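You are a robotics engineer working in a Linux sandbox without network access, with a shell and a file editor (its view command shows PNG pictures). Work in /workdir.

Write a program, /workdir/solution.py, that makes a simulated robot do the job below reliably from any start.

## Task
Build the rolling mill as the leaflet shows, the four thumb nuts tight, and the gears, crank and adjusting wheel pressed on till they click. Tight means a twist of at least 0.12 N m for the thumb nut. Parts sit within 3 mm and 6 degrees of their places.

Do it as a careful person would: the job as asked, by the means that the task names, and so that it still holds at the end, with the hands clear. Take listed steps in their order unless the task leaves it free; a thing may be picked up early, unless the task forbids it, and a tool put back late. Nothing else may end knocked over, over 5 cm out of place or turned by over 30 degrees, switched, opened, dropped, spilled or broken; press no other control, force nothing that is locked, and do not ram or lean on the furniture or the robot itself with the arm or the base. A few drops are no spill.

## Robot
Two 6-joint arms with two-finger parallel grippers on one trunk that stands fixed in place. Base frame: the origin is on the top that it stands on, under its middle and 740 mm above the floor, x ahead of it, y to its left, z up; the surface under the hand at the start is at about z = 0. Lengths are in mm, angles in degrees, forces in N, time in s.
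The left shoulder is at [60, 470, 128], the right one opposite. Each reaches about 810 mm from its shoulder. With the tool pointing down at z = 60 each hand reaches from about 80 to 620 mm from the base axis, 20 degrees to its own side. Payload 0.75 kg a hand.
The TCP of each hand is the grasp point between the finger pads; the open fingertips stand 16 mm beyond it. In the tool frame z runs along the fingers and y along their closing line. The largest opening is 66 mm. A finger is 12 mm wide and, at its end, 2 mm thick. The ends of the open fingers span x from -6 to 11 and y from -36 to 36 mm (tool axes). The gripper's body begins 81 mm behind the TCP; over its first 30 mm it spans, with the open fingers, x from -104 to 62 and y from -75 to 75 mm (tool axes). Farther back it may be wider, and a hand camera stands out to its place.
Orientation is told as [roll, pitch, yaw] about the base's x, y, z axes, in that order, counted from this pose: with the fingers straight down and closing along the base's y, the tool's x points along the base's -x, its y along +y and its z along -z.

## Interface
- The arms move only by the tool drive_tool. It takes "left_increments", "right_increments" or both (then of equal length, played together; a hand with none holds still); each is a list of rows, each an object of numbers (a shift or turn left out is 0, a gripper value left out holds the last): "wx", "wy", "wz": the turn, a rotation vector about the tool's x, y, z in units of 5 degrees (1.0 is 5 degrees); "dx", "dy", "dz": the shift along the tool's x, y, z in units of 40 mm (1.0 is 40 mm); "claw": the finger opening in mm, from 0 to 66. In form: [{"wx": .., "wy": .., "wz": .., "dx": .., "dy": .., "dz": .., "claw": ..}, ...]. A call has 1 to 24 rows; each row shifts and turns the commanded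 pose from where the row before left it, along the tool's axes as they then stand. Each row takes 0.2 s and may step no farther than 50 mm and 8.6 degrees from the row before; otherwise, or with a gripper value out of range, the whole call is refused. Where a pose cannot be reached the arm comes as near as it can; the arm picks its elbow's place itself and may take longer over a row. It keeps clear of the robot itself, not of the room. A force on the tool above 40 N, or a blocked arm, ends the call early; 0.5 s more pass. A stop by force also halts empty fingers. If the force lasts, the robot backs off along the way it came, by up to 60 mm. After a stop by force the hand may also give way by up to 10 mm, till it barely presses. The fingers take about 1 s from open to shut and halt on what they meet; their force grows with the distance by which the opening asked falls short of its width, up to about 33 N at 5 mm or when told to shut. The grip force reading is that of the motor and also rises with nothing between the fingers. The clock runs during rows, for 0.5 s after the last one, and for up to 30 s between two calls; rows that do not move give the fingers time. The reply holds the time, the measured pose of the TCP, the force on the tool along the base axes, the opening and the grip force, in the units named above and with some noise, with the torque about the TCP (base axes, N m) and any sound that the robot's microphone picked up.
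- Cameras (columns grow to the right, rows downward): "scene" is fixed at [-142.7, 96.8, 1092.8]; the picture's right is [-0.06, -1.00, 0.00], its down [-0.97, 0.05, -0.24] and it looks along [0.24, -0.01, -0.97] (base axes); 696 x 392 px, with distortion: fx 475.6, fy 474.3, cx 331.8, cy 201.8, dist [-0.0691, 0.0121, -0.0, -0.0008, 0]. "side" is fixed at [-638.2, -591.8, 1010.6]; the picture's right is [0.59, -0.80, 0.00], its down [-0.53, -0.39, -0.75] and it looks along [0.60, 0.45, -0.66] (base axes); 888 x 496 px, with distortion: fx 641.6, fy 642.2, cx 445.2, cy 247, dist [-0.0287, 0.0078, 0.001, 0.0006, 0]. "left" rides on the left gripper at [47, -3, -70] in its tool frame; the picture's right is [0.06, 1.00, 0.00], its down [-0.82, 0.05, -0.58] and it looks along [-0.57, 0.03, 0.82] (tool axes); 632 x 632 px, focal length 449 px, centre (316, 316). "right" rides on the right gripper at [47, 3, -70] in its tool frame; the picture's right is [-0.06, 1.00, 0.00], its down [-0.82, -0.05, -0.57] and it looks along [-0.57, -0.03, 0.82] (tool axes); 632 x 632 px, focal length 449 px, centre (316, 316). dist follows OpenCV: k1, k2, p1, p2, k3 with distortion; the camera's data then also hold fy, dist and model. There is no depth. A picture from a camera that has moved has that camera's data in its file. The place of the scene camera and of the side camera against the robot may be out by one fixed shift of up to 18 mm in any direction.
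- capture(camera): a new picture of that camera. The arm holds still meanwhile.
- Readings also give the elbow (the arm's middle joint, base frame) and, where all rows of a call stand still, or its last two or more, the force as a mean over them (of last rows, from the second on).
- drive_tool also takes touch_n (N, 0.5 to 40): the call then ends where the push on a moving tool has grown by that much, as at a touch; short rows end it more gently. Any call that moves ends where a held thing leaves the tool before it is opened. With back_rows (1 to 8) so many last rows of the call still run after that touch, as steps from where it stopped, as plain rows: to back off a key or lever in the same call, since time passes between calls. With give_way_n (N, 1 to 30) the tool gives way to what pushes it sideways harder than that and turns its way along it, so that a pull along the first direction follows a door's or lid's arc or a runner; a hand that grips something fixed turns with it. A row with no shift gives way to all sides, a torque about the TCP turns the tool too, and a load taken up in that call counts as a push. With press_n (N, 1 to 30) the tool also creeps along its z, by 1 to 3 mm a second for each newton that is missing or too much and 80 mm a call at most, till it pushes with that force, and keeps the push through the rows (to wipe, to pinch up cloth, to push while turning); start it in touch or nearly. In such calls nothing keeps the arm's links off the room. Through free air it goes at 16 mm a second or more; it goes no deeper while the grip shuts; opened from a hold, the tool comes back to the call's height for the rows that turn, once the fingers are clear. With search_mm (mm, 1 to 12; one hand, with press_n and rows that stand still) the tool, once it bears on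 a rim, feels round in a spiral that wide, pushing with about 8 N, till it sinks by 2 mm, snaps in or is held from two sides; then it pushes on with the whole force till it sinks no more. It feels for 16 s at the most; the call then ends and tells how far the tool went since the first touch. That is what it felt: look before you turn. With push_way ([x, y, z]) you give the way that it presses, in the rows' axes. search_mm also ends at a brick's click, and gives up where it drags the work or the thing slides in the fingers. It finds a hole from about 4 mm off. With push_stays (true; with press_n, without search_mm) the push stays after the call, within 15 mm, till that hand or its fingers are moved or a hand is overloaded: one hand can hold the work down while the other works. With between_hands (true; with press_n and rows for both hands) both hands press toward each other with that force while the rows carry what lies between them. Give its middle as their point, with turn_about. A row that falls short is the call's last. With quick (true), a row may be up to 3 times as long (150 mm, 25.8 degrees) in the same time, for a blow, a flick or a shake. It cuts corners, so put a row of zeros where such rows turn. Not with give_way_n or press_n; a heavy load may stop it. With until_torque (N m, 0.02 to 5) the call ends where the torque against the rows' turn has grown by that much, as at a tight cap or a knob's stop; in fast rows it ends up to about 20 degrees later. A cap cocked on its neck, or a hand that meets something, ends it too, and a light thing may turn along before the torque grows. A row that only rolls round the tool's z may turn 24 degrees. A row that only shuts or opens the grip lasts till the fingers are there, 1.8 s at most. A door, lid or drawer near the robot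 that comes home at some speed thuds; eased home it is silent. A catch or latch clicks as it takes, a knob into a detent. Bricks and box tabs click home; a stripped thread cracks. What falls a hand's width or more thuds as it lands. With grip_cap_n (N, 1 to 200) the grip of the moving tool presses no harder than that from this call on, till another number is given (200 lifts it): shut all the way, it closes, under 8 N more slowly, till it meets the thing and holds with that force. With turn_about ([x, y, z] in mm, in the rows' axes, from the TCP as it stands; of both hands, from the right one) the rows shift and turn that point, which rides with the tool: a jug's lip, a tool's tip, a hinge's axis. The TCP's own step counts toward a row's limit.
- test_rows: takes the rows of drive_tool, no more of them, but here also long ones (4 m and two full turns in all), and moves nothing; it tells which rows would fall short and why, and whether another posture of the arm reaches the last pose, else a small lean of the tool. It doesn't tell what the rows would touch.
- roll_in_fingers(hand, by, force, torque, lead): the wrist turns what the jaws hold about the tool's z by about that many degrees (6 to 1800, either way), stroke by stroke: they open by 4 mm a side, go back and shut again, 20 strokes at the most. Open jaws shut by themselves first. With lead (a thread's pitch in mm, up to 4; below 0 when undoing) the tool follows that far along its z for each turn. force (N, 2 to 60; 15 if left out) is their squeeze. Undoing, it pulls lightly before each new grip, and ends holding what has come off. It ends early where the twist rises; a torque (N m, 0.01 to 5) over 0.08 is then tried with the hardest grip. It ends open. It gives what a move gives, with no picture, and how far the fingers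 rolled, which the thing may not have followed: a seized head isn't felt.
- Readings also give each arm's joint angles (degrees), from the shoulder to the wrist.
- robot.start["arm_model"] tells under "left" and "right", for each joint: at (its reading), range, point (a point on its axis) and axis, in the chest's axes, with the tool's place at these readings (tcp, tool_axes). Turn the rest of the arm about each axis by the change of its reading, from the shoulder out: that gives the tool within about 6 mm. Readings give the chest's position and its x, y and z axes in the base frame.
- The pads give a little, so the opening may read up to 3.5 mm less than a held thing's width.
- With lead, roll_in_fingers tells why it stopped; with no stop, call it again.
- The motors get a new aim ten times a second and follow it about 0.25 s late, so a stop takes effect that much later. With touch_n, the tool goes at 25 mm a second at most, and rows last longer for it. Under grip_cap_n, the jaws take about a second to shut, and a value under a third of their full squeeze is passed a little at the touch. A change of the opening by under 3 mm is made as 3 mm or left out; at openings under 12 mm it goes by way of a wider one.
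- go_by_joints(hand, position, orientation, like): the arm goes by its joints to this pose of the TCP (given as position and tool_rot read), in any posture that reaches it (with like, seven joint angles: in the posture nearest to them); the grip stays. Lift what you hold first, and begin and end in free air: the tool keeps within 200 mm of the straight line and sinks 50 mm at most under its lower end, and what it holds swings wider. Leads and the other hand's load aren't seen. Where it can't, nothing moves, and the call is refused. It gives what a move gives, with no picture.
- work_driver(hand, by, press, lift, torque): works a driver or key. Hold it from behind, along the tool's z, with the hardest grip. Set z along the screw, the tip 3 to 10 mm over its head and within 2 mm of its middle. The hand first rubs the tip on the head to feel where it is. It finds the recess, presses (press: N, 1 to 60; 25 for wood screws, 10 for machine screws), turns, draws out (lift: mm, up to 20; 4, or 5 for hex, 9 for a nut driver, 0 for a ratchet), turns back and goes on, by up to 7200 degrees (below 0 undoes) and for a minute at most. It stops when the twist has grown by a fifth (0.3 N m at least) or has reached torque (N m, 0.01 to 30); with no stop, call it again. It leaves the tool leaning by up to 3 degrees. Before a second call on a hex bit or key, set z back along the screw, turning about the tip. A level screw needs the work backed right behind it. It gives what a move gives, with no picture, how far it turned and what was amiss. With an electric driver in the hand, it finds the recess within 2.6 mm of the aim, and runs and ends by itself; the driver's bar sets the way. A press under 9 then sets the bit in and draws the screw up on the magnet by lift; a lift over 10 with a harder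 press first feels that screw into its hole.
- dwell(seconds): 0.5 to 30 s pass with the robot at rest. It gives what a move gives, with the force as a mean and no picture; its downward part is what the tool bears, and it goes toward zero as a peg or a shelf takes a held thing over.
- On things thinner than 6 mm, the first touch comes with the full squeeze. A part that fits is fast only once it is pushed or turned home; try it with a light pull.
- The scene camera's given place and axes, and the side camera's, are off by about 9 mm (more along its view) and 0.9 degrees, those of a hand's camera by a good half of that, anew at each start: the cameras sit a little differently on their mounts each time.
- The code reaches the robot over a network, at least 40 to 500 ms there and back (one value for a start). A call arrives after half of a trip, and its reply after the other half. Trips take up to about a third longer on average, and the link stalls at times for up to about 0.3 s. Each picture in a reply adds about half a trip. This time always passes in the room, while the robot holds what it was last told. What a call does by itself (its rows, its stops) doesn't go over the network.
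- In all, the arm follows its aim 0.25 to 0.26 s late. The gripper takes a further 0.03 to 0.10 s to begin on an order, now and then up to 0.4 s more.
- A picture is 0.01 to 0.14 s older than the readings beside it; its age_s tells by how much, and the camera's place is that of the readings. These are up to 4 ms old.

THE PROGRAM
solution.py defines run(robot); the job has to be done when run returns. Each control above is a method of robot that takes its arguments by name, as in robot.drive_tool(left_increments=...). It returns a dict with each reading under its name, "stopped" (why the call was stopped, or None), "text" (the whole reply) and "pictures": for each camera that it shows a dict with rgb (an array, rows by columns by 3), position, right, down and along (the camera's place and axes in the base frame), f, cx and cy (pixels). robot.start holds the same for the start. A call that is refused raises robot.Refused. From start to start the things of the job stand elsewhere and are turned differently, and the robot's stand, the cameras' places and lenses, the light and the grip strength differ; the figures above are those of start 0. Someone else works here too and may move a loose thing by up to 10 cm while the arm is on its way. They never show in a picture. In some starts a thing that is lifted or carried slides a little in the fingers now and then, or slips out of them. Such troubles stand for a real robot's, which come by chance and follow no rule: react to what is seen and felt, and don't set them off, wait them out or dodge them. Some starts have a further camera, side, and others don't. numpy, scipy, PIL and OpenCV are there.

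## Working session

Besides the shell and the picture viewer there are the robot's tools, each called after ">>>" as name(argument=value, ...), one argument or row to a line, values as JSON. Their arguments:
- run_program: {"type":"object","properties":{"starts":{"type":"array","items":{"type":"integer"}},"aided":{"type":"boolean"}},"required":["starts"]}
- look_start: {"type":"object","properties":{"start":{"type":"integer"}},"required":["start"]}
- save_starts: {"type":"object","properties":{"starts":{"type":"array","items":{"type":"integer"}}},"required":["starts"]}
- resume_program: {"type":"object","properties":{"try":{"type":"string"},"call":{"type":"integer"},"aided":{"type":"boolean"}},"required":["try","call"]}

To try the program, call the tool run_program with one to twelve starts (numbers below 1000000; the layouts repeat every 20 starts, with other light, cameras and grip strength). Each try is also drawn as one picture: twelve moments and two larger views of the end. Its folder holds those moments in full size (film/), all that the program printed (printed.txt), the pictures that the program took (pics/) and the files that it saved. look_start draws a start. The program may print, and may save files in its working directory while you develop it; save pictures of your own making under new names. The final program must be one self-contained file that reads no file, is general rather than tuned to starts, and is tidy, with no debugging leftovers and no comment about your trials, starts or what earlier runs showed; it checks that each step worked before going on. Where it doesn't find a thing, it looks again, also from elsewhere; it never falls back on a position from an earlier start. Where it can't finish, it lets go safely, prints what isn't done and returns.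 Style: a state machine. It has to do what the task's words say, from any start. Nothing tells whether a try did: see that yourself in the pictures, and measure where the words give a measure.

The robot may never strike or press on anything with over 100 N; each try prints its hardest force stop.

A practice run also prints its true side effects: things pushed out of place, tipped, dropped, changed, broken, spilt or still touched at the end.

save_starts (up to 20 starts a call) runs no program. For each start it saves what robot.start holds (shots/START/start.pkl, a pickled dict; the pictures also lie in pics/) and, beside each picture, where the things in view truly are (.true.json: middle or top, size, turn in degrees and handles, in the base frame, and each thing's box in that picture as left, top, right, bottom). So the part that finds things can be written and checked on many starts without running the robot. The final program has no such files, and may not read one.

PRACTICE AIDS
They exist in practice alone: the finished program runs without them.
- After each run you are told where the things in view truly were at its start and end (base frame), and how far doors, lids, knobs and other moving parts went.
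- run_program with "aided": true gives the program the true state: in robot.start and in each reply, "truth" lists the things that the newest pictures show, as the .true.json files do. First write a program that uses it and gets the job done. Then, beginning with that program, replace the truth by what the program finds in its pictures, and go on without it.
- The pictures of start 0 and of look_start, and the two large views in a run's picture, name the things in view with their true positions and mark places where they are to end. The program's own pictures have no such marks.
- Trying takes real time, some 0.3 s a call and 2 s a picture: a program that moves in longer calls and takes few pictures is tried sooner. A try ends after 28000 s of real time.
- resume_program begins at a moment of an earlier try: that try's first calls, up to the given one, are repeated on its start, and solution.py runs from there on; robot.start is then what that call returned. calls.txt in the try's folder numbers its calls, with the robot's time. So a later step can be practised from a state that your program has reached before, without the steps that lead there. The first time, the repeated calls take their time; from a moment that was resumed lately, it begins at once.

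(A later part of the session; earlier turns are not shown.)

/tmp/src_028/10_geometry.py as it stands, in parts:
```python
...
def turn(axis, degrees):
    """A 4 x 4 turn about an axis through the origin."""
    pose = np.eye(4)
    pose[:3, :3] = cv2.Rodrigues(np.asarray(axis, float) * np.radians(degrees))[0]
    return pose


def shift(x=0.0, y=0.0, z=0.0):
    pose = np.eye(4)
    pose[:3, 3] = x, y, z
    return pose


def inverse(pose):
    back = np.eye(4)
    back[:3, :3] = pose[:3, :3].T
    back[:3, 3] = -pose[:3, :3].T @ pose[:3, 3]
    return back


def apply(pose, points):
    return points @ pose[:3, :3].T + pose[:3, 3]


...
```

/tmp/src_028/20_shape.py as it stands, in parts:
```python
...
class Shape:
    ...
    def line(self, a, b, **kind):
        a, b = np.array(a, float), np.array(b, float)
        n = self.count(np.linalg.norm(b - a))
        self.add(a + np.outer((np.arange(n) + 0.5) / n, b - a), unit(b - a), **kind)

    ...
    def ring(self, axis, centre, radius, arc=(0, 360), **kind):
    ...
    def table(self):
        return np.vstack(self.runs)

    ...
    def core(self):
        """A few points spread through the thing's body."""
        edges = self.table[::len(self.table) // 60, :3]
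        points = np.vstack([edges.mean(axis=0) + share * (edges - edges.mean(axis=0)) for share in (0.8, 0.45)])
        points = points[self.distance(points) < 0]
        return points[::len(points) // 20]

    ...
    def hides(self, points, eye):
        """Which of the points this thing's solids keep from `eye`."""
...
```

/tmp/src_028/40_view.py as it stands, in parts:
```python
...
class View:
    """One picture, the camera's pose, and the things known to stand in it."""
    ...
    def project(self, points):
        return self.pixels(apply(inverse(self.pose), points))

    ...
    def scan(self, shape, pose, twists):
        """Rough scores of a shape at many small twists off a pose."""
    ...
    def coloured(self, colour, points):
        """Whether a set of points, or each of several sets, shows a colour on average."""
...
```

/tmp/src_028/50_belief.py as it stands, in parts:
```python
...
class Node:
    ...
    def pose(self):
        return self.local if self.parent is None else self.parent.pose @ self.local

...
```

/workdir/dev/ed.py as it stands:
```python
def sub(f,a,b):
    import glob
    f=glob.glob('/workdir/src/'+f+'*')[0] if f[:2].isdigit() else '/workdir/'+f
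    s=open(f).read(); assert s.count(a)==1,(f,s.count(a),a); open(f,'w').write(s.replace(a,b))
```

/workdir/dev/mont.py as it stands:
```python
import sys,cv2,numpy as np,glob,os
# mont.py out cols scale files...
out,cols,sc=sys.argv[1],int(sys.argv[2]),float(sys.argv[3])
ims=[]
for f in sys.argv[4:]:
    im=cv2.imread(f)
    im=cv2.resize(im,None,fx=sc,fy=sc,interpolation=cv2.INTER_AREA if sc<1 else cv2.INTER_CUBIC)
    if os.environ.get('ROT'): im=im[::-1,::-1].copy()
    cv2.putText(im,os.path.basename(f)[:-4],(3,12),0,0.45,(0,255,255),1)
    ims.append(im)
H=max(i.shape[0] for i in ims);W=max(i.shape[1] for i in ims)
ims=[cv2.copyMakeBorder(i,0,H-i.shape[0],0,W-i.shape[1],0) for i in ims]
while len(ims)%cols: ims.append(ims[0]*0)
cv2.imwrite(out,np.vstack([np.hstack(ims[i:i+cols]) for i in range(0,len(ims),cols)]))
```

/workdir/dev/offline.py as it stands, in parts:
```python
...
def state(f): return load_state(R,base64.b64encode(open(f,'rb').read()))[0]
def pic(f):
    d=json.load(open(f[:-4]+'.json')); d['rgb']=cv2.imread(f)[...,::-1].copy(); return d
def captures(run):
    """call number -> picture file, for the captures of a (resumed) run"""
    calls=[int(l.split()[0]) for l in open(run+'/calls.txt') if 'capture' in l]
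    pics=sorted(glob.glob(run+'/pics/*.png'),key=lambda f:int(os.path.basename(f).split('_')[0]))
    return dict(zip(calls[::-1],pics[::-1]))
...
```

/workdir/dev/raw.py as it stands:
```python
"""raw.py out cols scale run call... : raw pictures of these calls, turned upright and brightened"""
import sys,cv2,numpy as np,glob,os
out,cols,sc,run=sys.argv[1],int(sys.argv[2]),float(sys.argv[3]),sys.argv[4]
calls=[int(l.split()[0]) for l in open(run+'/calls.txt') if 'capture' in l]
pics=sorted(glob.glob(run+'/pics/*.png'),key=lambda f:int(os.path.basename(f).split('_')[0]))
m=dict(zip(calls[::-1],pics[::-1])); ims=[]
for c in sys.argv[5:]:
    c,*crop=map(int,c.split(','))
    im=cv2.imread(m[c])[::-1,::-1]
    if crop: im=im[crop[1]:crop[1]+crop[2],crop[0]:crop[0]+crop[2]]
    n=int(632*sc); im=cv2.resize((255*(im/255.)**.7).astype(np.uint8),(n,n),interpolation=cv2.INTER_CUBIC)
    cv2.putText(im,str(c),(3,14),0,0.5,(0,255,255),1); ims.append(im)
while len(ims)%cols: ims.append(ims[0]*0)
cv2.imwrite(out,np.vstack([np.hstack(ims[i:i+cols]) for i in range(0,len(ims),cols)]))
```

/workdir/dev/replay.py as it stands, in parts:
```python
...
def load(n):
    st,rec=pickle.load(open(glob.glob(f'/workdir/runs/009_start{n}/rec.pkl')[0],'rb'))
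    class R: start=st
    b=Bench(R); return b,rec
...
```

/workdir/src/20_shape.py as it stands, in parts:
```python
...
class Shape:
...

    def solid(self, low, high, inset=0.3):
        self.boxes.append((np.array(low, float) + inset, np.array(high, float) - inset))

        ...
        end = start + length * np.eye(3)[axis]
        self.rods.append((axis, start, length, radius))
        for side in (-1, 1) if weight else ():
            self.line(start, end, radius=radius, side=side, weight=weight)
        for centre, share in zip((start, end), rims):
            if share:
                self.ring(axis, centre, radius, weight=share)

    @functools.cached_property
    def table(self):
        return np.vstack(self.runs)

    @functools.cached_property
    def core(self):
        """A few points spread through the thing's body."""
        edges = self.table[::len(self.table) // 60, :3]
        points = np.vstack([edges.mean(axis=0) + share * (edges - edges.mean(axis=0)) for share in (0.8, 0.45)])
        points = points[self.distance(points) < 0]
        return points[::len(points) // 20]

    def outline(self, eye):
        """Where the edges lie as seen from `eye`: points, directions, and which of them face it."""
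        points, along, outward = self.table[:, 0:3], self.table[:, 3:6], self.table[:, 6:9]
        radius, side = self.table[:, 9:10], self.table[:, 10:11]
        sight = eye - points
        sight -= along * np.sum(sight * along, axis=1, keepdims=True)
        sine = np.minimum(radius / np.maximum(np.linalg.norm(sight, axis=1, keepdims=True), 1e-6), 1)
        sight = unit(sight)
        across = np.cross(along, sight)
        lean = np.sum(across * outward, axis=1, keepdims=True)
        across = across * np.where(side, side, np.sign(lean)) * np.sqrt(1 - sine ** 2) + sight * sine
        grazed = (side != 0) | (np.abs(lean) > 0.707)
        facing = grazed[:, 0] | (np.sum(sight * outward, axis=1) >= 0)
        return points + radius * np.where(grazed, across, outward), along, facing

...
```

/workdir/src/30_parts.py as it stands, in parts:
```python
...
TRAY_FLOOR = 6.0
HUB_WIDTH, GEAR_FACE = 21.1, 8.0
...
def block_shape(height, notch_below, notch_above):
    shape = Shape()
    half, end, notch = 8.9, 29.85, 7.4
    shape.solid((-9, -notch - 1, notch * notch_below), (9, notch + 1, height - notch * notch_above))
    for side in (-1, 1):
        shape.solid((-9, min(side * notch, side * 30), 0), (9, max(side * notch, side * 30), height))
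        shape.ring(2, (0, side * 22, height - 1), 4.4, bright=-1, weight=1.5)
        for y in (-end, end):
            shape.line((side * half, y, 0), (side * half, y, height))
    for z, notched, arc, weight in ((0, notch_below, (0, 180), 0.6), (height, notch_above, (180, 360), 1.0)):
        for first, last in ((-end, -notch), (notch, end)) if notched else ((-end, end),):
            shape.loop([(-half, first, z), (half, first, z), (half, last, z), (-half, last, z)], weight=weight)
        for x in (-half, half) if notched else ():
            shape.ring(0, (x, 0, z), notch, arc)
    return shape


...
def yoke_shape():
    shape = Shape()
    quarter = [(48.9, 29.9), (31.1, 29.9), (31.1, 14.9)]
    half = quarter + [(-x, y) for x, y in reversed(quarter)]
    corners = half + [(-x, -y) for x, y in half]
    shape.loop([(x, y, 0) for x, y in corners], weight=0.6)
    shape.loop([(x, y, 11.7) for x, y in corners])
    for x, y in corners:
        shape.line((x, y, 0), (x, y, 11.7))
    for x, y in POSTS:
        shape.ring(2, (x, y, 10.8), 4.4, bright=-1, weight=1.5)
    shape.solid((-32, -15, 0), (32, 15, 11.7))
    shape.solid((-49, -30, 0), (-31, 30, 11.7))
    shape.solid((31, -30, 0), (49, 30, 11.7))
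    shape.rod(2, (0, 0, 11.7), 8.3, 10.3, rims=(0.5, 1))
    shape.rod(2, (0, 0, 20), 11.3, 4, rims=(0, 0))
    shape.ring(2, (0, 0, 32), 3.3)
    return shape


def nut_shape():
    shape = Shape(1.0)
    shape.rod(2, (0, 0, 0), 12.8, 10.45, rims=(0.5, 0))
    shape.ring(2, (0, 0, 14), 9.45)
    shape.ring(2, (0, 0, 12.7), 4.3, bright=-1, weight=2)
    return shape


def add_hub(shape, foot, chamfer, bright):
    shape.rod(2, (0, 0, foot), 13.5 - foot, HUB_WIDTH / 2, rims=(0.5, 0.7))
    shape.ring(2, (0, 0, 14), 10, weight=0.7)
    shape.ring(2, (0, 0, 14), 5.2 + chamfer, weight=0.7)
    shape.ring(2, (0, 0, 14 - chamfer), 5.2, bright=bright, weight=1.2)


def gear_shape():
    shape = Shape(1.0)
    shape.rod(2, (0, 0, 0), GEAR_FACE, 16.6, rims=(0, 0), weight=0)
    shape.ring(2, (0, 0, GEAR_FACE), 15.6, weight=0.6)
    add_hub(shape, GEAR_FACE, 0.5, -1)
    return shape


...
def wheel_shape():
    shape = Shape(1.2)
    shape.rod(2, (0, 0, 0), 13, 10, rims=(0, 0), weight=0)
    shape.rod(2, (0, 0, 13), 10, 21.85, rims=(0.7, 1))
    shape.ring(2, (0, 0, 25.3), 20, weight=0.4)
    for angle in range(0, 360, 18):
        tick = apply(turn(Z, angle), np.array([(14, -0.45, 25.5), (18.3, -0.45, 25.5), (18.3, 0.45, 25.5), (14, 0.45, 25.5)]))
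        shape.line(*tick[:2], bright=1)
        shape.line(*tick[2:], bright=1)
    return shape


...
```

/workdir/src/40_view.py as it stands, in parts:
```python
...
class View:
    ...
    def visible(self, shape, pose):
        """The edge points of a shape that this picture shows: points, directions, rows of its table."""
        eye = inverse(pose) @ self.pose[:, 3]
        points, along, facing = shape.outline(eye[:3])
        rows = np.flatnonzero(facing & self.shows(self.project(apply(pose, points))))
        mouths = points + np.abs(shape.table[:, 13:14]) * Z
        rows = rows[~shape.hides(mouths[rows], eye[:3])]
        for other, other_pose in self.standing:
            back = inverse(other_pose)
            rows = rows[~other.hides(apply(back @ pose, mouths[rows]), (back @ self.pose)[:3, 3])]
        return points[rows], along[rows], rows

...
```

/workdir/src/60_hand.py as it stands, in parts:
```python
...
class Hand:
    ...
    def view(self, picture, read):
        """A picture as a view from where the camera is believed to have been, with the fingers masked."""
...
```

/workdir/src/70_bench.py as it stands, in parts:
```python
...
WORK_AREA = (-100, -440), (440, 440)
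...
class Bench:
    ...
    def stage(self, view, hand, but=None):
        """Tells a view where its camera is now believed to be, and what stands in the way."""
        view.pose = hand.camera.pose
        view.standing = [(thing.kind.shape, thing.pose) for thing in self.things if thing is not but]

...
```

```bash
cd /workdir; cat > dev/landings.py <<'E'
exec(open('/workdir/dev/offline.py').read())
import sys
def cases(pattern='031'):
    out=[]
    for run in sorted(glob.glob('/workdir/runs/%s_start*'%pattern)):
        caps=captures(run); prev=None
        for f in sorted(glob.glob(run+'/t0*.json')):
            c=int(os.path.basename(f)[1:5]); d=json.load(open(f))
            out.append(dict(run=run,call=c,kind=d['kind'],truth=d['truth'],pic=caps[c],state=run+'/s%04d_search.bin'%c))
    return out
if __name__=='__main__':
    ims=[]; last=None; seen={}
    for c in cases():
        m=state(c['state']); b=m.bench
        key=(c['run'],tuple(b.last_lost))
        if key==last: continue
        last=key
        known=[t.pose[:2,3] for t in b.things if t.kind.name==c['kind']]+seen.get((c['run'],c['kind']),[])
        ts=[t for t in c['truth'] if t['name']==c['kind'] and all(np.linalg.norm(np.array(t['centre'][:2])-k)>6 for k in known)]
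        t=min(ts,key=lambda t:np.linalg.norm(np.array(t['centre'][:2])-b.last_lost[:2]),default=None)
        v=View(pic(c['pic']),m.hand.camera.pose)
        if t: seen.setdefault((c['run'],c['kind']),[]).append(np.array(t['centre'][:2]))
        print(c['run'][-2:],c['call'],c['kind'],b.last_lost[:2].round(),(t['centre'],t['tilt']) if t else None)
E
python3 dev/landings.py
```

```text
61 52 bottom bearing [138. 178.] ([94.0, 215.0, 31.0], 34)
61 71 pressure block [174. 103.] ([159.0, 74.0, 19.0], 93)
61 90 bottom bearing [177. 187.] ([155.0, 269.0, 15.0], 90)
61 109 yoke [240. 118.] ([247.0, 172.0, 29.0], 0)
61 128 pressure block [112. 113.] ([103.0, 101.0, 11.0], 180)
61 147 spacer bearing [183.  91.] ([183.0, 124.0, 9.0], 90)
61 167 gear [ 180. -104.] ([175.0, -126.0, 17.0], 16)
61 186 thumb nut [ 88. -98.] ([64.0, -112.0, 20.0], 0)
61 205 thumb nut [  88. -138.] ([51.0, -170.0, 13.0], 0)
61 224 gear [ 230. -121.] ([224.0, -131.0, 13.0], 0)
61 243 thumb nut [  73. -176.] ([44.0, -218.0, 13.0], 0)
61 262 adjusting wheel [ 201. -100.] None
61 281 crank [ 89. -77.] None
61 300 plain roller [234. -83.] ([246.0, -178.0, 22.0], 90)
64 56 bottom bearing [178. 152.] ([129.0, 183.0, 15.0], 90)
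64 75 yoke [244. 111.] ([255.0, 166.0, 27.0], 6)
64 94 bottom bearing [190. 177.] ([185.0, 285.0, 15.0], 90)
64 113 pressure block [116.  86.] ([99.0, 122.0, 9.0], 90)
64 132 pressure block [195.  80.] ([181.0, 109.0, 11.0], 180)
64 151 spacer bearing [202. 147.] ([188.0, 190.0, 23.0], 0)
64 171 thumb nut [  89. -135.] ([54.0, -165.0, 13.0], 0)
64 190 crank [239. -95.] None
64 221 thumb nut [ 106. -121.] ([75.0, -127.0, 13.0], 0)
64 240 gear [ 291. -139.] ([249.0, -163.0, 13.0], 0)
64 259 adjusting wheel [171. -58.] None
64 278 thumb nut [  60. -148.] ([43.0, -185.0, 13.0], 0)
64 297 gear [208. -73.] ([139.0, -96.0, 12.0], 132)
66 53 pressure block [143. 112.] ([140.0, 140.0, 22.0], 16)
66 72 bottom bearing [148. 115.] ([140.0, 182.0, 16.0], 0)
66 91 yoke [225. 117.] ([227.0, 162.0, 29.0], 2)
66 110 spacer bearing [183. 117.] ([157.0, 154.0, 32.0], 41)
66 129 bottom bearing [194. 118.] ([197.0, 185.0, 15.0], 90)
66 148 pressure block [118.  90.] ([59.0, 92.0, 11.0], 180)
66 168 thumb nut [ 127. -141.] ([109.0, -144.0, 13.0], 180)
66 201 plain roller [220. -98.] ([232.0, -176.0, 24.0], 98)
69 48 pressure block [174. 123.] ([162.0, 152.0, 24.0], 0)
69 67 pressure block [144. 110.] ([163.0, 169.0, 15.0], 90)
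69 86 spacer bearing [162. 155.] ([160.0, 187.0, 41.0], 0)
69 105 bottom bearing [161. 146.] ([142.0, 221.0, 16.0], 180)
69 124 yoke [230. 165.] ([237.0, 196.0, 29.0], 0)
69 143 bottom bearing [176. 141.] ([181.0, 242.0, 22.0], 88)
69 163 thumb nut [  94. -151.] ([55.0, -167.0, 13.0], 0)
69 182 adjusting wheel [ 170. -103.] None
69 202 crank [142. -33.] None
69 221 thumb nut [108. -75.] ([165.0, -76.0, 10.0], 90)
69 240 gear [111. -29.] ([138.0, -26.0, 7.0], 180)
69 259 gear [ 248. -111.] ([224.0, -151.0, 18.0], 19)
69 278 thumb nut [  87. -126.] ([58.0, -150.0, 16.0], 90)
69 297 plain roller [231. -53.] ([272.0, -123.0, 19.0], 86)
72 54 yoke [242. 175.] ([246.0, 208.0, 26.0], 5)
72 73 pressure block [189. 102.] ([161.0, 132.0, 14.0], 48)
72 92 spacer bearing [174. 111.] ([175.0, 146.0, 24.0], 45)
72 111 bottom bearing [192. 137.] ([186.0, 194.0, 16.0], 0)
72 130 pressure block [ 97. 109.] ([79.0, 97.0, 11.0], 180)
72 149 bottom bearing [ 87. 173.] ([88.0, 197.0, 15.0], 90)
72 169 gear [ 165. -145.] ([137.0, -161.0, 13.0], 0)
72 188 adjusting wheel [173. -81.] None
72 207 thumb nut [  83. -110.] ([43.0, -141.0, 13.0], 0)
72 226 thumb nut [  78. -147.] ([44.0, -161.0, 13.0], 0)
72 245 gear [112. -91.] ([111.0, -93.0, 7.0], 180)
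72 264 thumb nut [  63. -154.] ([28.0, -197.0, 13.0], 0)
72 294 plain roller [263. -82.] ([186.0, -246.0, 22.0], 90)
75 49 pressure block [147.  82.] ([152.0, 135.0, 11.0], 0)
75 68 yoke [215. 103.] ([234.0, 158.0, 29.0], 0)
75 87 pressure block [122. 100.] ([101.0, 106.0, 11.0], 180)
75 106 bottom bearing [ 70. 203.] ([56.0, 267.0, 15.0], 90)
75 125 bottom bearing [165. 201.] ([159.0, 250.0, 49.0], 0)
75 144 spacer bearing [170. 105.] ([162.0, 177.0, 15.0], 90)
75 164 thumb nut [  91. -105.] ([76.0, -168.0, 13.0], 0)
75 183 thumb nut [  80. -134.] ([43.0, -76.0, 10.0], 90)
75 202 thumb nut [  83. -114.] ([44.0, -156.0, 13.0], 0)
75 233 plain roller [173. -44.] ([200.0, -97.0, 26.0], 76)
75 260 adjusting wheel [154. -72.] None
75 279 gear [ 138. -127.] ([128.0, -146.0, 13.0], 0)
77 52 spacer bearing [189. 118.] ([194.0, 164.0, 23.0], 0)
77 71 bottom bearing [182. 138.] ([195.0, 214.0, 15.0], 90)
78 50 bottom bearing [193. 121.] ([185.0, 190.0, 34.0], 11)
78 69 bottom bearing [168. 157.] ([141.0, 215.0, 15.0], 90)
78 88 spacer bearing [178. 112.] ([171.0, 169.0, 25.0], 24)
78 107 yoke [235. 155.] ([237.0, 188.0, 29.0], 0)
78 126 pressure block [114.  93.] ([103.0, 113.0, 11.0], 0)
78 169 adjusting wheel [ 176. -128.] None
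78 201 plain roller [219. -39.] ([219.0, -96.0, 25.0], 77)
78 220 thumb nut [  60. -166.] ([33.0, -209.0, 13.0], 0)
78 239 thumb nut [ 104. -136.] ([52.0, -135.0, 17.0], 152)
78 259 crank [141. -41.] None
```

```bash
cd /workdir; python3 dev/raw.py /tmp/a.png 4 0.75 runs/031_start61 52 71 109 167 186 262 281 300; python3 dev/raw.py /tmp/b.png 4 0.75 runs/031_start69 86 124 182 202 221 240 259 297;  python3 dev/raw.py /tmp/c.png 4 0.75 runs/031_start64 75 190 259 297; python3 dev/raw.py /tmp/d.png 4 0.75 runs/031_start78 50 169 201 259; python3 -c "
import cv2,numpy as np
cv2.imwrite('/tmp/e.png',np.vstack([cv2.imread('/tmp/c.png'),cv2.imread('/tmp/d.png')]))"
```

```text
(no output)
```

View /tmp/a.png

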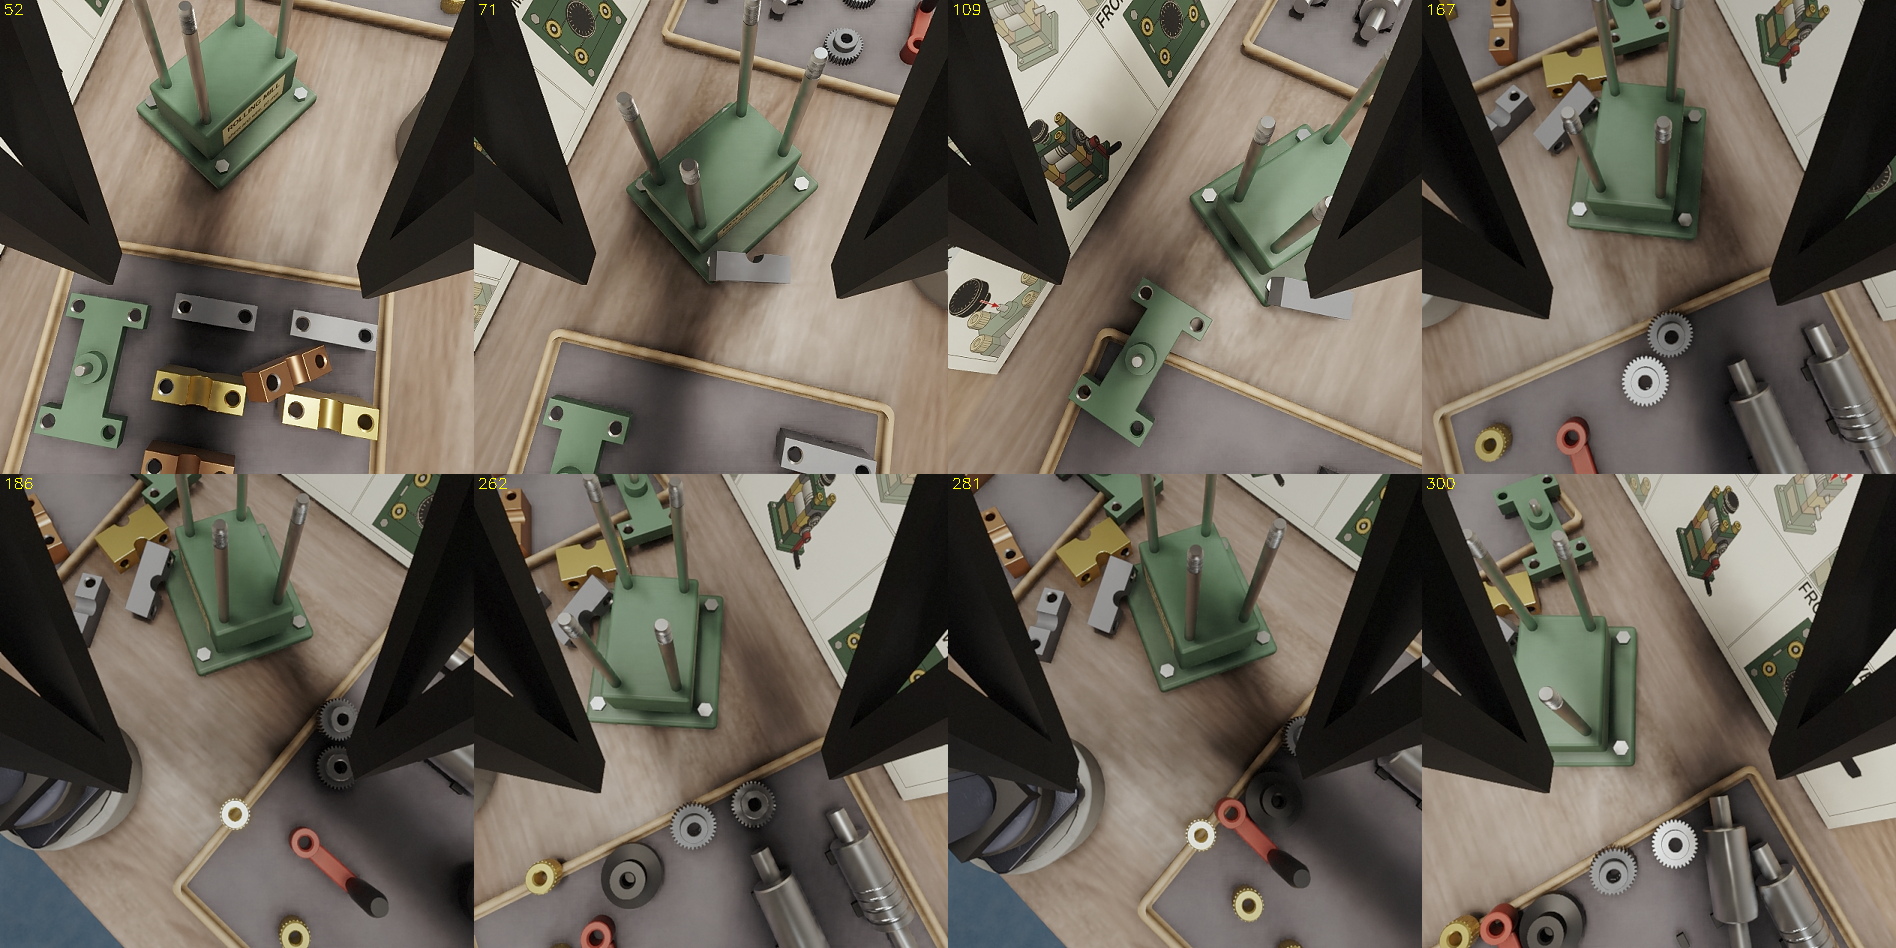

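View /tmp/b.png

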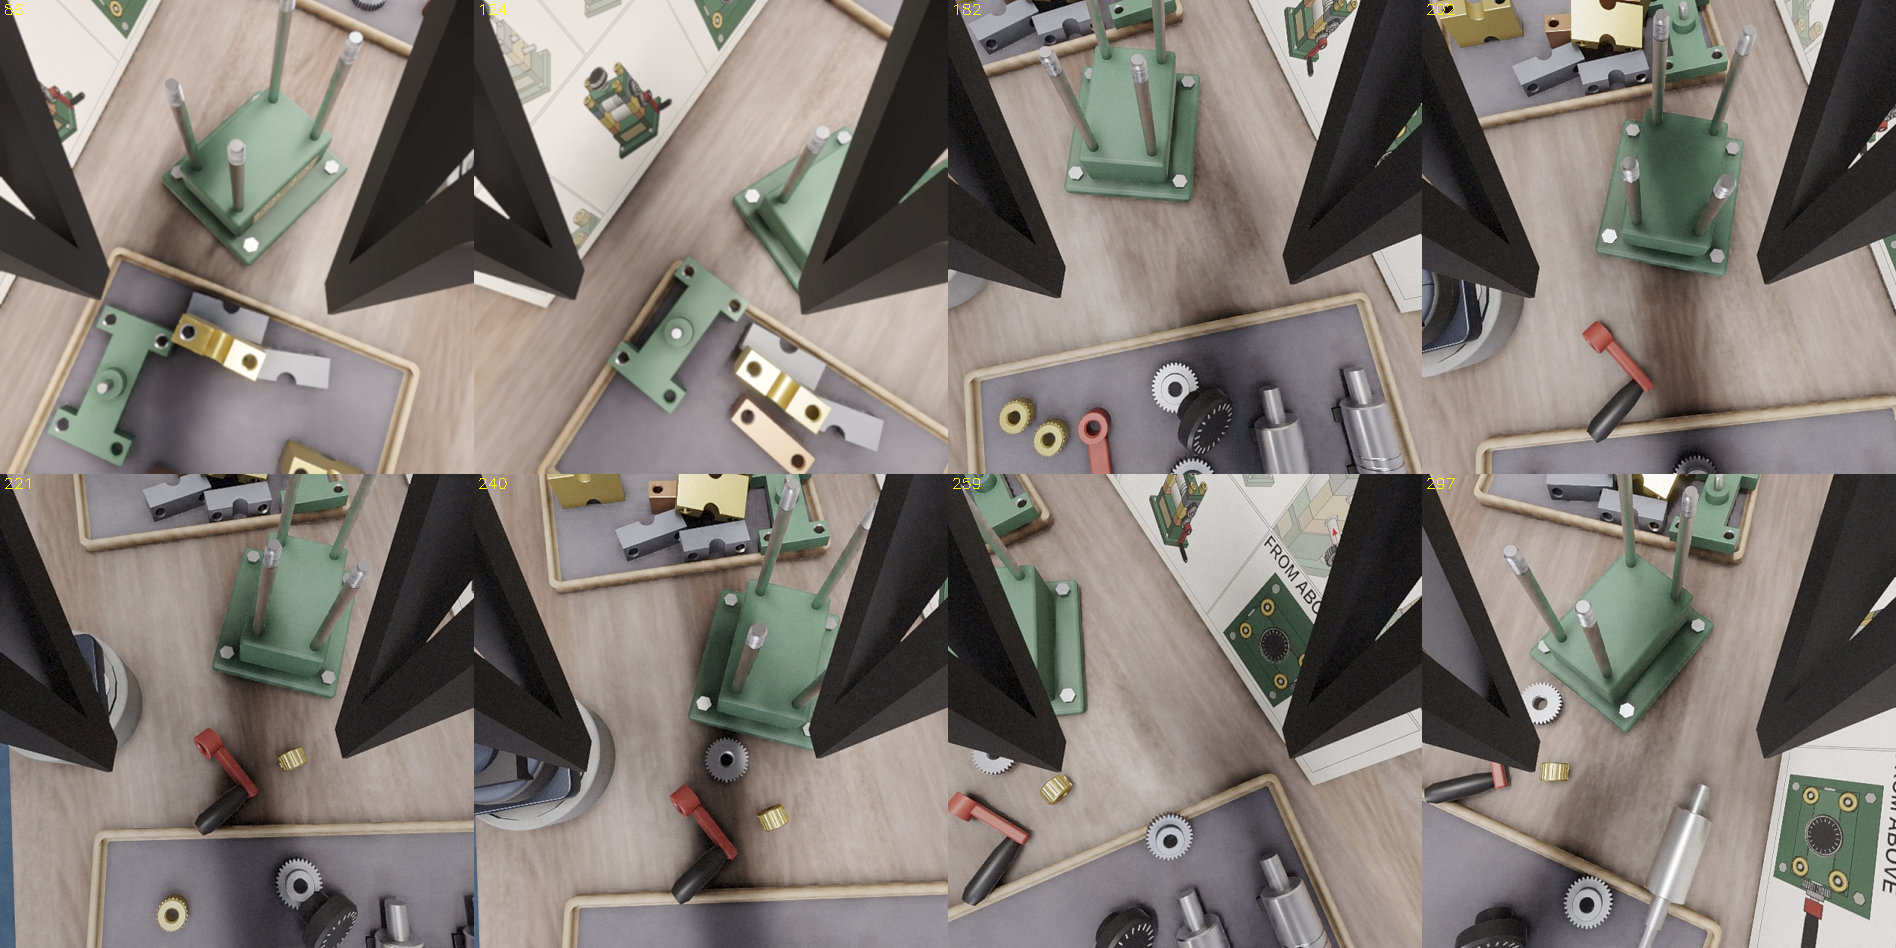

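View /tmp/e.png

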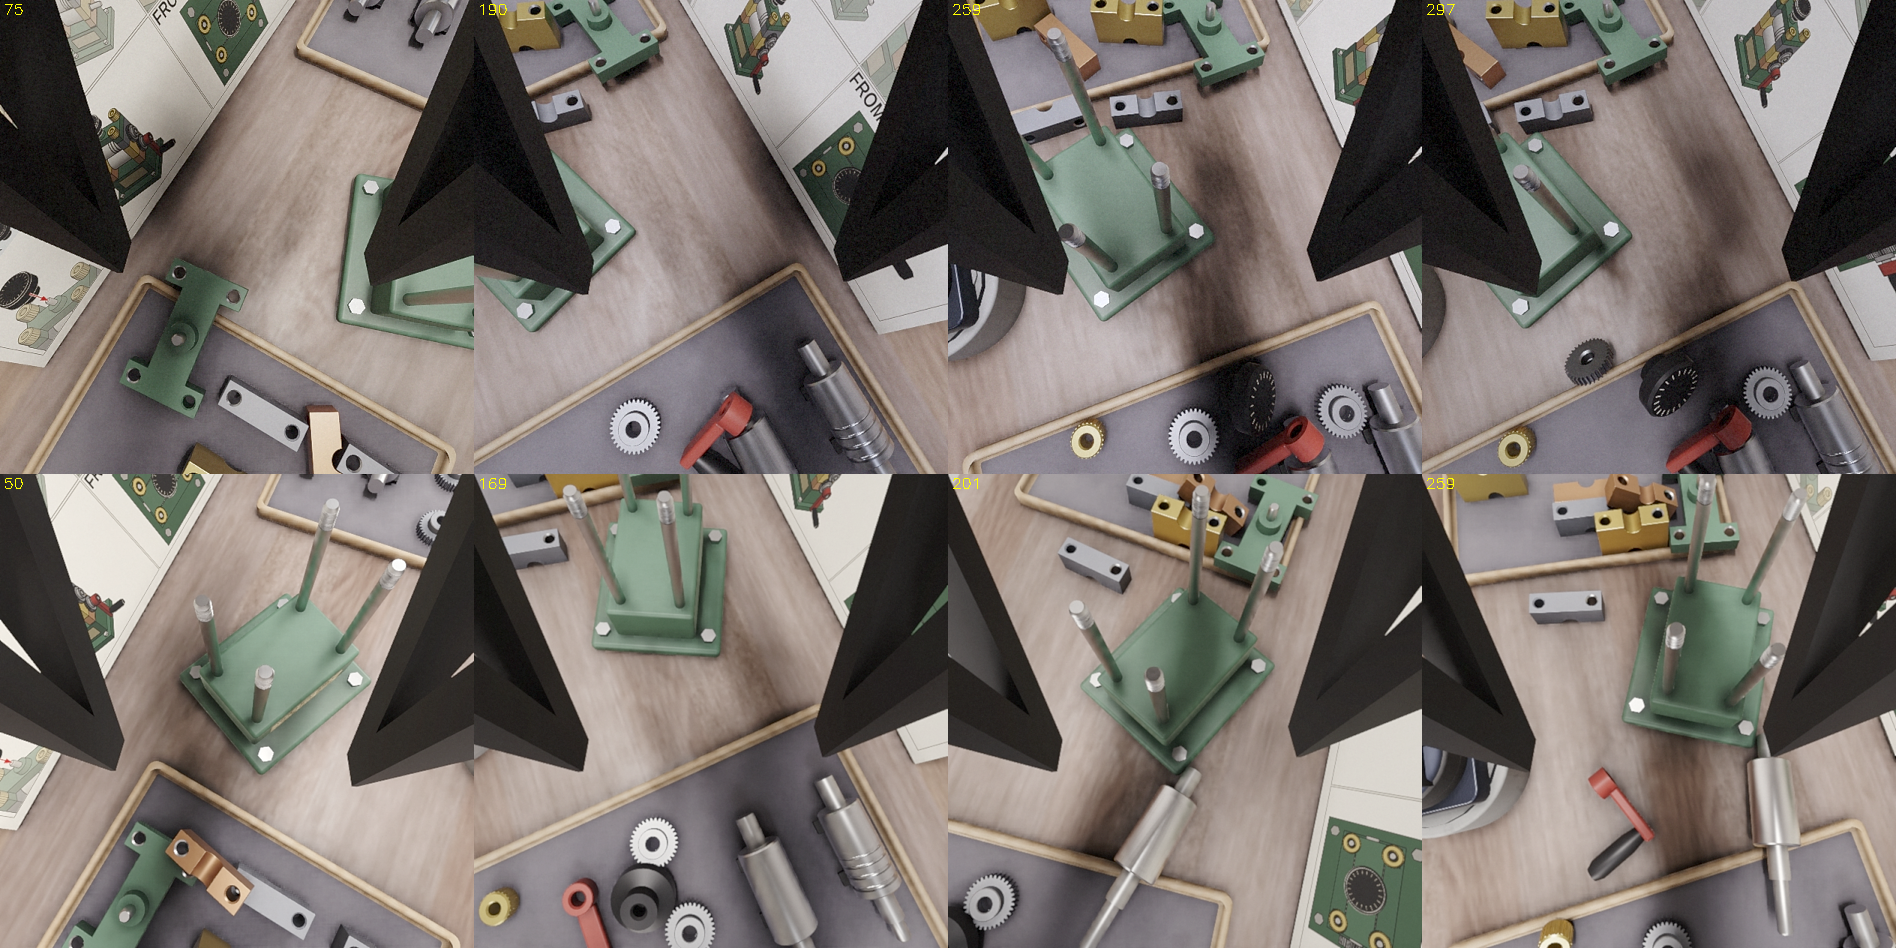

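```bash
cd /workdir; python3 dev/raw.py /tmp/a1.png 4 0.6 runs/031_start61 262,160,480,110 262,40,480,110 71,290,300,140 128,250,300,200;  python3 dev/raw.py /tmp/a2.png 4 0.6 runs/031_start69 240,280,330,110 221,340,330,110 202,190,410,170 182,280,500,120; python3 dev/raw.py /tmp/a3.png 4 0.6 runs/031_start66 168,230,350,220 170,230,350,220 148,350,300,200 129,200,430,200; python3 dev/mont.py /tmp/a4.png 3 0.727 shots/{0,3,5,9,12,17}/pics/000_scene.png; python3 -c "
import cv2,numpy as np
a=[cv2.imread('/tmp/a%d.png'%i) for i in (1,2,3,4)];w=min(i.shape[1] for i in a)
cv2.imwrite('/tmp/e.png',np.vstack([i[:,:w] for i in a]))"
```

```text
(no output)
```

View /tmp/e.png

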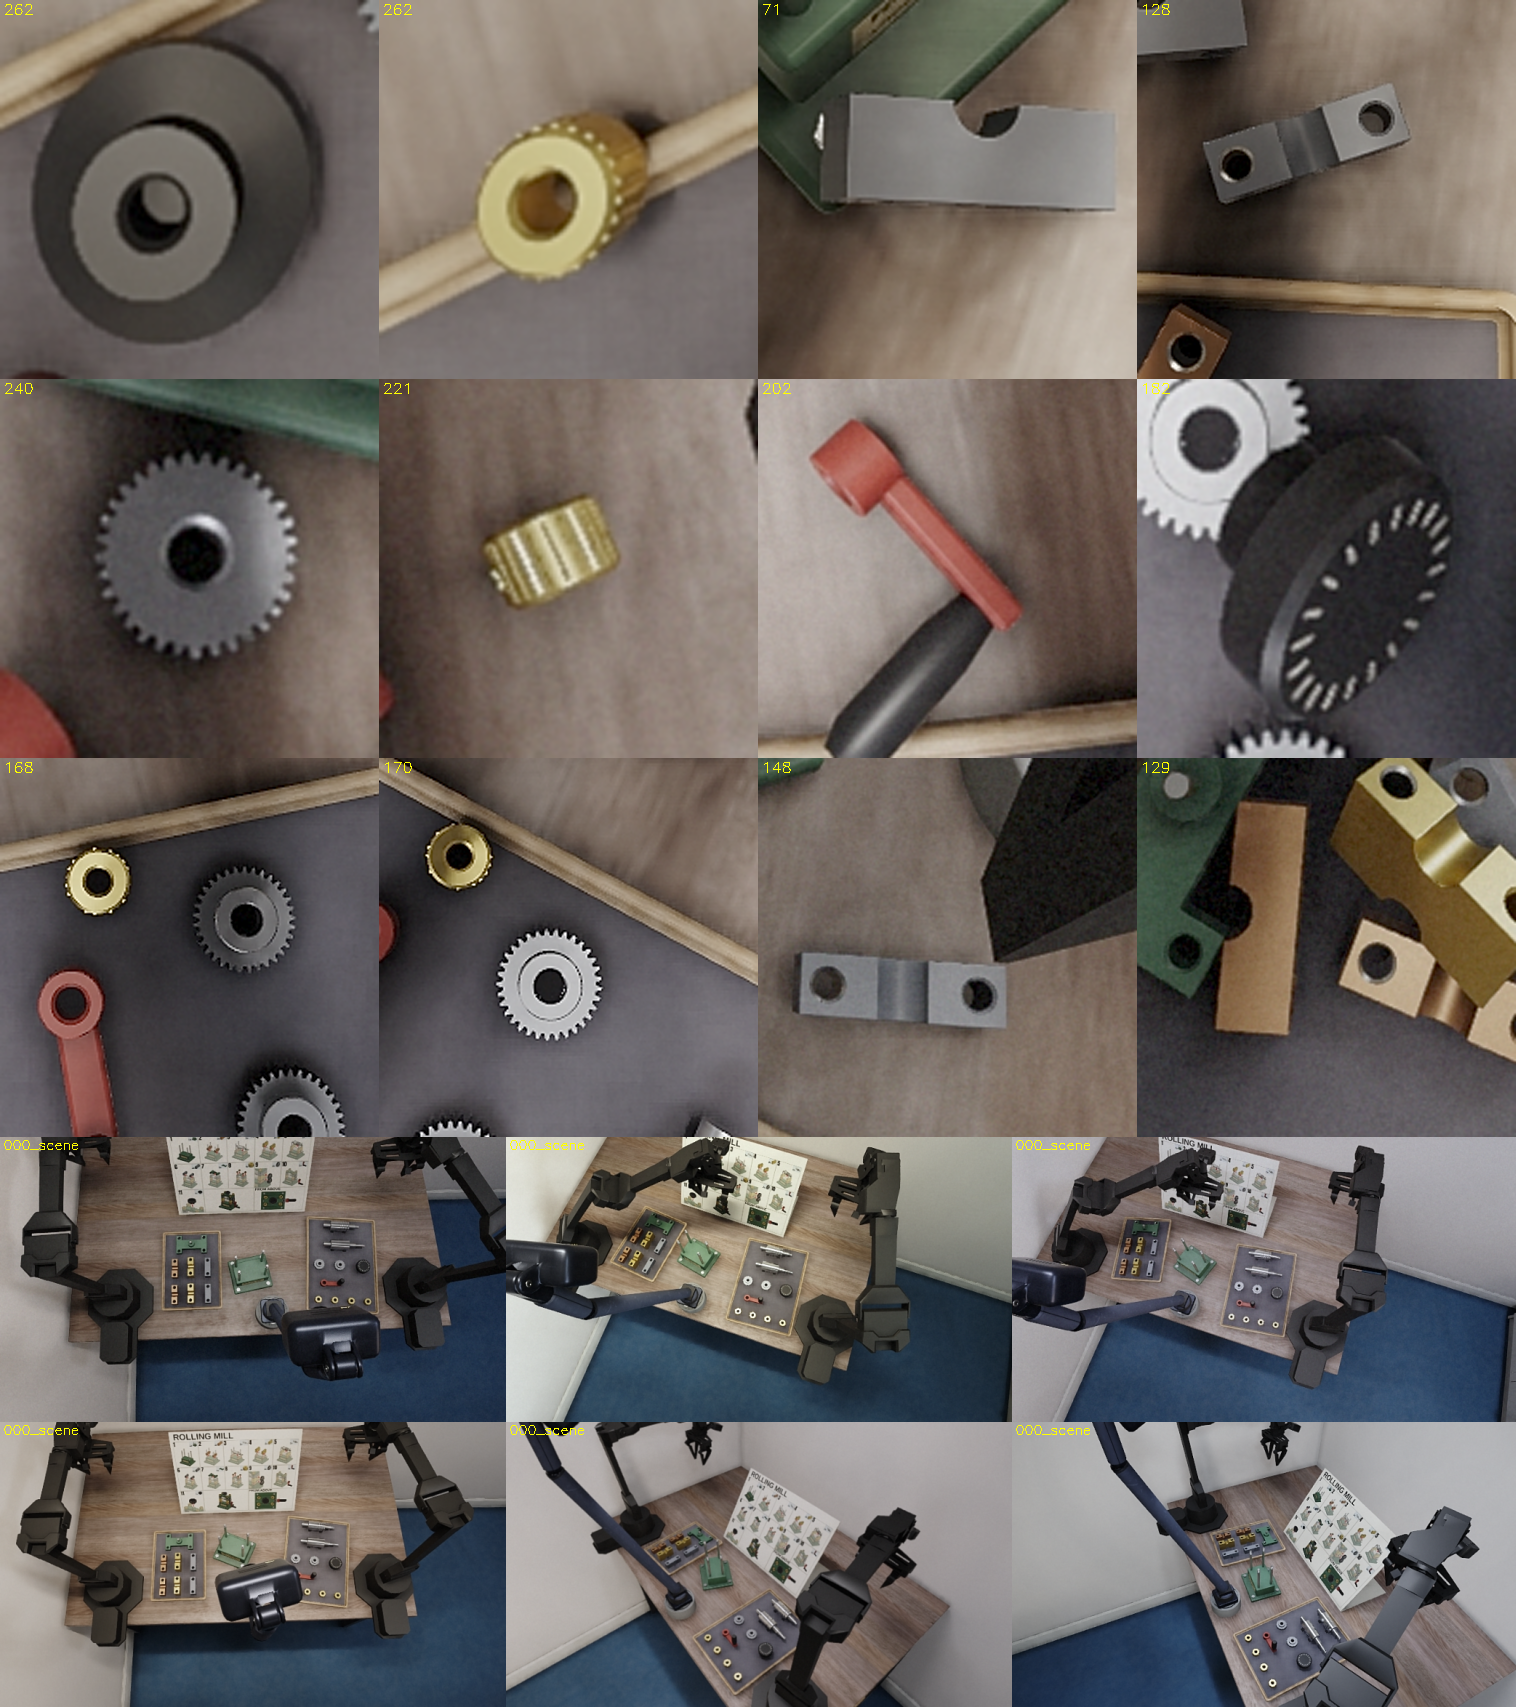

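```bash
cd /workdir; cp -r src src_030; python3 - <<'E'
exec(open('/workdir/dev/ed.py').read())
sub('20','''    def solid(self, low, high, inset=0.3):''','''    def bore(self, centre, radius, face, weight):
        """The dark mouth of a hole along z, in the upper (1) or the lower (-1) face."""
        self.ring(2, centre, radius, outward=face * Z, bright=-face, weight=weight)

    def solid(self, low, high, inset=0.3):''')
sub('20','''    def outline(self, eye):''','''    @functools.cached_property
    def middle(self):
        return self.core.mean(axis=0)

    def lowest(self, pose):
        """The height of the thing's lowest point."""
        points, along, radius = self.table[:, 0:3], self.table[:, 3:6], self.table[:, 9]
        return np.min(apply(pose, points)[:, 2] - radius * np.linalg.norm(np.cross(along, pose[2, :3]), axis=1))

    def grounded(self, pose):
        """A pose turned as this one, but with the thing lying on the origin."""
        return shift(*-apply(pose, self.middle)[:2], -self.lowest(pose)) @ pose

    def outline(self, eye):''')
sub('30','''        shape.ring(2, (0, side * 22, height - 1), 4.4, bright=-1, weight=1.5)
''','''        shape.bore((0, side * 22, height - 1), 4.4, 1, 1.5)
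        shape.bore((0, side * 22, 1), 4.4, -1, 1.5)
''')
sub('30','''        shape.ring(2, (x, y, 10.8), 4.4, bright=-1, weight=1.5)
''','''        shape.bore((x, y, 10.8), 4.4, 1, 1.5)
        shape.bore((x, y, 1), 4.4, -1, 1.5)
''')
sub('30','''    shape.ring(2, (0, 0, 12.7), 4.3, bright=-1, weight=2)
''','''    shape.bore((0, 0, 12.7), 4.3, 1, 2)
''')
sub('30','''    shape.ring(2, (0, 0, 14 - chamfer), 5.2, bright=bright, weight=1.2)
''','''    shape.ring(2, (0, 0, 14 - chamfer), 5.2, outward=Z, bright=bright, weight=1.2)
    shape.bore((0, 0, 1.2), 5.2, -1, 1.2)
''')
sub('30','''    shape.ring(2, (0, 0, GEAR_FACE), 15.6, weight=0.6)
''','''    shape.ring(2, (0, 0, GEAR_FACE), 15.6, weight=0.6)
    shape.ring(2, (0, 0, 0), 15.6, outward=-Z, weight=0.8)
''')
sub('30','''    shape.ring(2, (0, 0, 25.3), 20, weight=0.4)
''','''    shape.ring(2, (0, 0, 25.3), 20, weight=0.4)
    shape.ring(2, (0, 0, 0), 10, outward=-Z)
    shape.bore((0, 0, 0.3), 4.7, -1, 1.2)
''')
sub('30','''        shape.line(*tick[:2], bright=1)
        shape.line(*tick[2:], bright=1)
''','''        shape.line(*tick[:2], outward=Z, bright=1)
        shape.line(*tick[2:], outward=Z, bright=1)
''')
sub('40','''        mouths = points + np.abs(shape.table[:, 13:14]) * Z
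''','''        mouths = points + np.abs(shape.table[:, 13:14]) * shape.table[:, 6:9]
''')
E
cat > dev/t_stray.py <<'E'
exec(open('/workdir/dev/landings.py').read().split("if __name__")[0])
import copy
ATT=[turn(Y,a) for a in (0,45,90,135,180)]+[turn(X,a) for a in (-90,90)]
PATCH=np.array([(0,0,10)]+[(7*np.cos(a),7*np.sin(a),10) for a in range(6)])
def grid(low,high,z):
    return np.array([(x,y,z) for x in np.arange(low[0],high[0],3) for y in np.arange(low[1],high[1],3)])
def ledges(b):
    spots=[grid(*WORK_AREA,TRAY_FLOOR)]
    for t in b.things:
        spots+=[apply(t.pose,grid(lo-9,hi+9,hi[2])) for lo,hi in t.kind.shape.boxes]
    return np.vstack(spots)
def alike_pose(kind,a,b):
    mid=kind.shape.middle
    return np.linalg.norm(apply(a,mid)-apply(b,mid))<6 and a[:3,2]@b[:3,2]>.94 and (kind.period<180 or abs(a[:3,0]@b[:3,0])>.94)
def distinct(kind,ranked,most):
    out=[]
    for p in ranked:
        if not any(alike_pose(kind,p,q) for q in out):
            out.append(p)
            if len(out)==most: break
    return out
def seeds(v,kind,spots,most=30):
    shape=kind.shape
    spots=spots[v.coloured(kind.colour,spots[:,None]+PATCH)]
    for o,pose in v.standing:
        back=inverse(pose); spots=spots[~o.hides(apply(back,spots+10*Z),(back@v.pose)[:3,3])]
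    busy=cv2.blur(np.linalg.norm(v.field,axis=2),(41,41)); px=v.project(spots+10*Z).astype(int).clip(0,631)
    n0=len(spots); spots=spots[busy[px[:,1],px[:,0]]>0.02]
    bare=copy.copy(v); bare.standing=[]; bare.blind=0*v.blind
    tiles=np.unique(spots[:,:2]//100,axis=0,return_inverse=True)[1].ravel(); found=[]
    st=[shape.grounded(turn(Z,a)@t) for t in ATT for a in range(0,360,10)]
    for k in set(tiles):
        here=spots[tiles==k]; mid=here.mean(0); steps=here-mid
        for s in st:
            pose=shift(*mid)@s
            sc=bare.scan(shape,pose,np.hstack([steps@pose[:3,:3],0*steps]))
            found.append((sc.max(),shift(*steps[sc.argmax()])@pose))
    found.sort(key=lambda e:-e[0])
    return distinct(kind,[p for s,p in found if s>.03],most),(n0,len(spots),len(set(tiles)))
def targets(c,b):
    known=[t.pose[:3,3]+t.pose[:3,:3]@t.kind.shape.middle for t in b.things if t.kind.name==c['kind']]
    return [t for t in c['truth'] if t['name']==c['kind'] and all(np.linalg.norm(np.array(t['centre'])-k)>(8 if 'roller' not in c['kind'] else 25) for k in known)]
def load(c):
    m=state(c['state']); b=m.bench; h=m.hand; p=pic(c['pic']); keep=h.last_look; v=b.view(h,(p,h.joints.read)); b.stage(v,h); return m,b,h,v
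if __name__=='__main__':
    cs=cases()
    for c in cs[::9]:
        m,b,h,v=load(c); kind=m.part.kind; t0=time.time(); ps,info=seeds(v,kind,ledges(b)); ts=targets(c,b)
        d=[min([np.linalg.norm(apply(p,kind.shape.middle)-t['centre']) for t in ts] or [99]) for p in ps]
        print(c['run'][-2:],c['call'],c['kind'],info,'%.1fs'%(time.time()-t0),[t['tilt'] for t in ts],[i for i,x in enumerate(d) if x<12][:6],flush=True)
E
timeout 560 python3 dev/t_stray.py
```

```text
61 52 bottom bearing (8083, 7989, 21) 24.2s [34] []
61 130 pressure block (4018, 3350, 22) 11.4s [180, 93] [2, 5, 10, 20]
61 224 gear (3792, 2868, 22) 11.2s [0, 16] [3, 5, 19, 27, 29]
61 302 plain roller (3842, 3239, 18) 10.5s [90] []
64 132 pressure block (7346, 6265, 21) 13.9s [90, 180] [20, 24]
64 223 thumb nut (225, 225, 9) 1.4s [0, 0] [0, 6, 9, 10, 13, 14]
66 53 pressure block (6397, 4866, 19) 10.7s [16] [10, 26]
66 131 bottom bearing (5706, 4890, 17) 10.4s [0, 90] [1, 5, 6, 11, 21, 26]
69 67 pressure block (9626, 9014, 23) 18.5s [90, 90] [0, 11]
69 145 bottom bearing (4853, 4728, 18) 9.6s [180, 88] [8]
69 240 gear (8421, 6574, 22) 14.3s [180] []
72 56 yoke (1702, 1573, 10) 5.2s [5] [2]
72 149 bottom bearing (5589, 5574, 19) 12.7s [90, 0] [2, 3, 8]
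72 228 thumb nut (518, 518, 11) 1.9s [0, 0] [1, 3, 4, 5, 6, 8]
75 68 yoke (1889, 1885, 12) 6.0s [0] []
75 146 spacer bearing (796, 789, 12) 3.2s [90] [0, 1, 3, 9, 29]
75 260 adjusting wheel (8230, 7747, 22) 20.0s [] []
78 52 bottom bearing (4523, 4218, 17) 11.1s [11] [0, 2, 11, 16, 22]
78 169 adjusting wheel (6504, 6055, 20) 19.1s [] []
78 261 crank (5628, 5342, 17) 15.7s [] []
```

```bash
cd /workdir; cat > /tmp/v.py <<'E'
exec(open('/workdir/dev/t_stray.py').read().split("if __name__")[0])
ims=[]
for c in cases():
    if (c['run'][-2:],c['call']) in [('61',52),('69',240),('75',68),('64',132),('61',302),('75',260)]:
        m,b,h,v=load(c); kind=m.part.kind; ps,info=seeds(v,kind,ledges(b))
        im=(255*(v.rgb/255.)**.7).astype(np.uint8)[...,::-1].copy()
        f=np.linalg.norm(v.field,axis=2); im=(im*.6+np.clip(f*300,0,100)[...,None]).astype(np.uint8)
        for i,p in enumerate(ps):
            u=v.project(apply(p,kind.shape.middle)).astype(int); cv2.circle(im,tuple(map(int,u)),4 if i<8 else 2,(0,0,255),-1)
        ims.append(im[::-1,::-1])
cv2.imwrite('/tmp/a.png',np.vstack([np.hstack(ims[:3]),np.hstack(ims[3:])]))
E
python3 /tmp/v.py
```

```text
Traceback (most recent call last):
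  File "/tmp/v.py", line 1, in <module>
    exec(open('/workdir/dev/t_stray.py').read().split("if __name__")[0])
    ~~~~^^^^^^^^^^^^^^^^^^^^^^^^^^^^^^^^^^^^^^^^^^^^^^^^^^^^^^^^^^^^^^^^
  File "<string>", line 1
    exec(open('/workdir/dev/landings.py').read().split("
                                                       ^
SyntaxError: unterminated string literal (detected at line 1)
```

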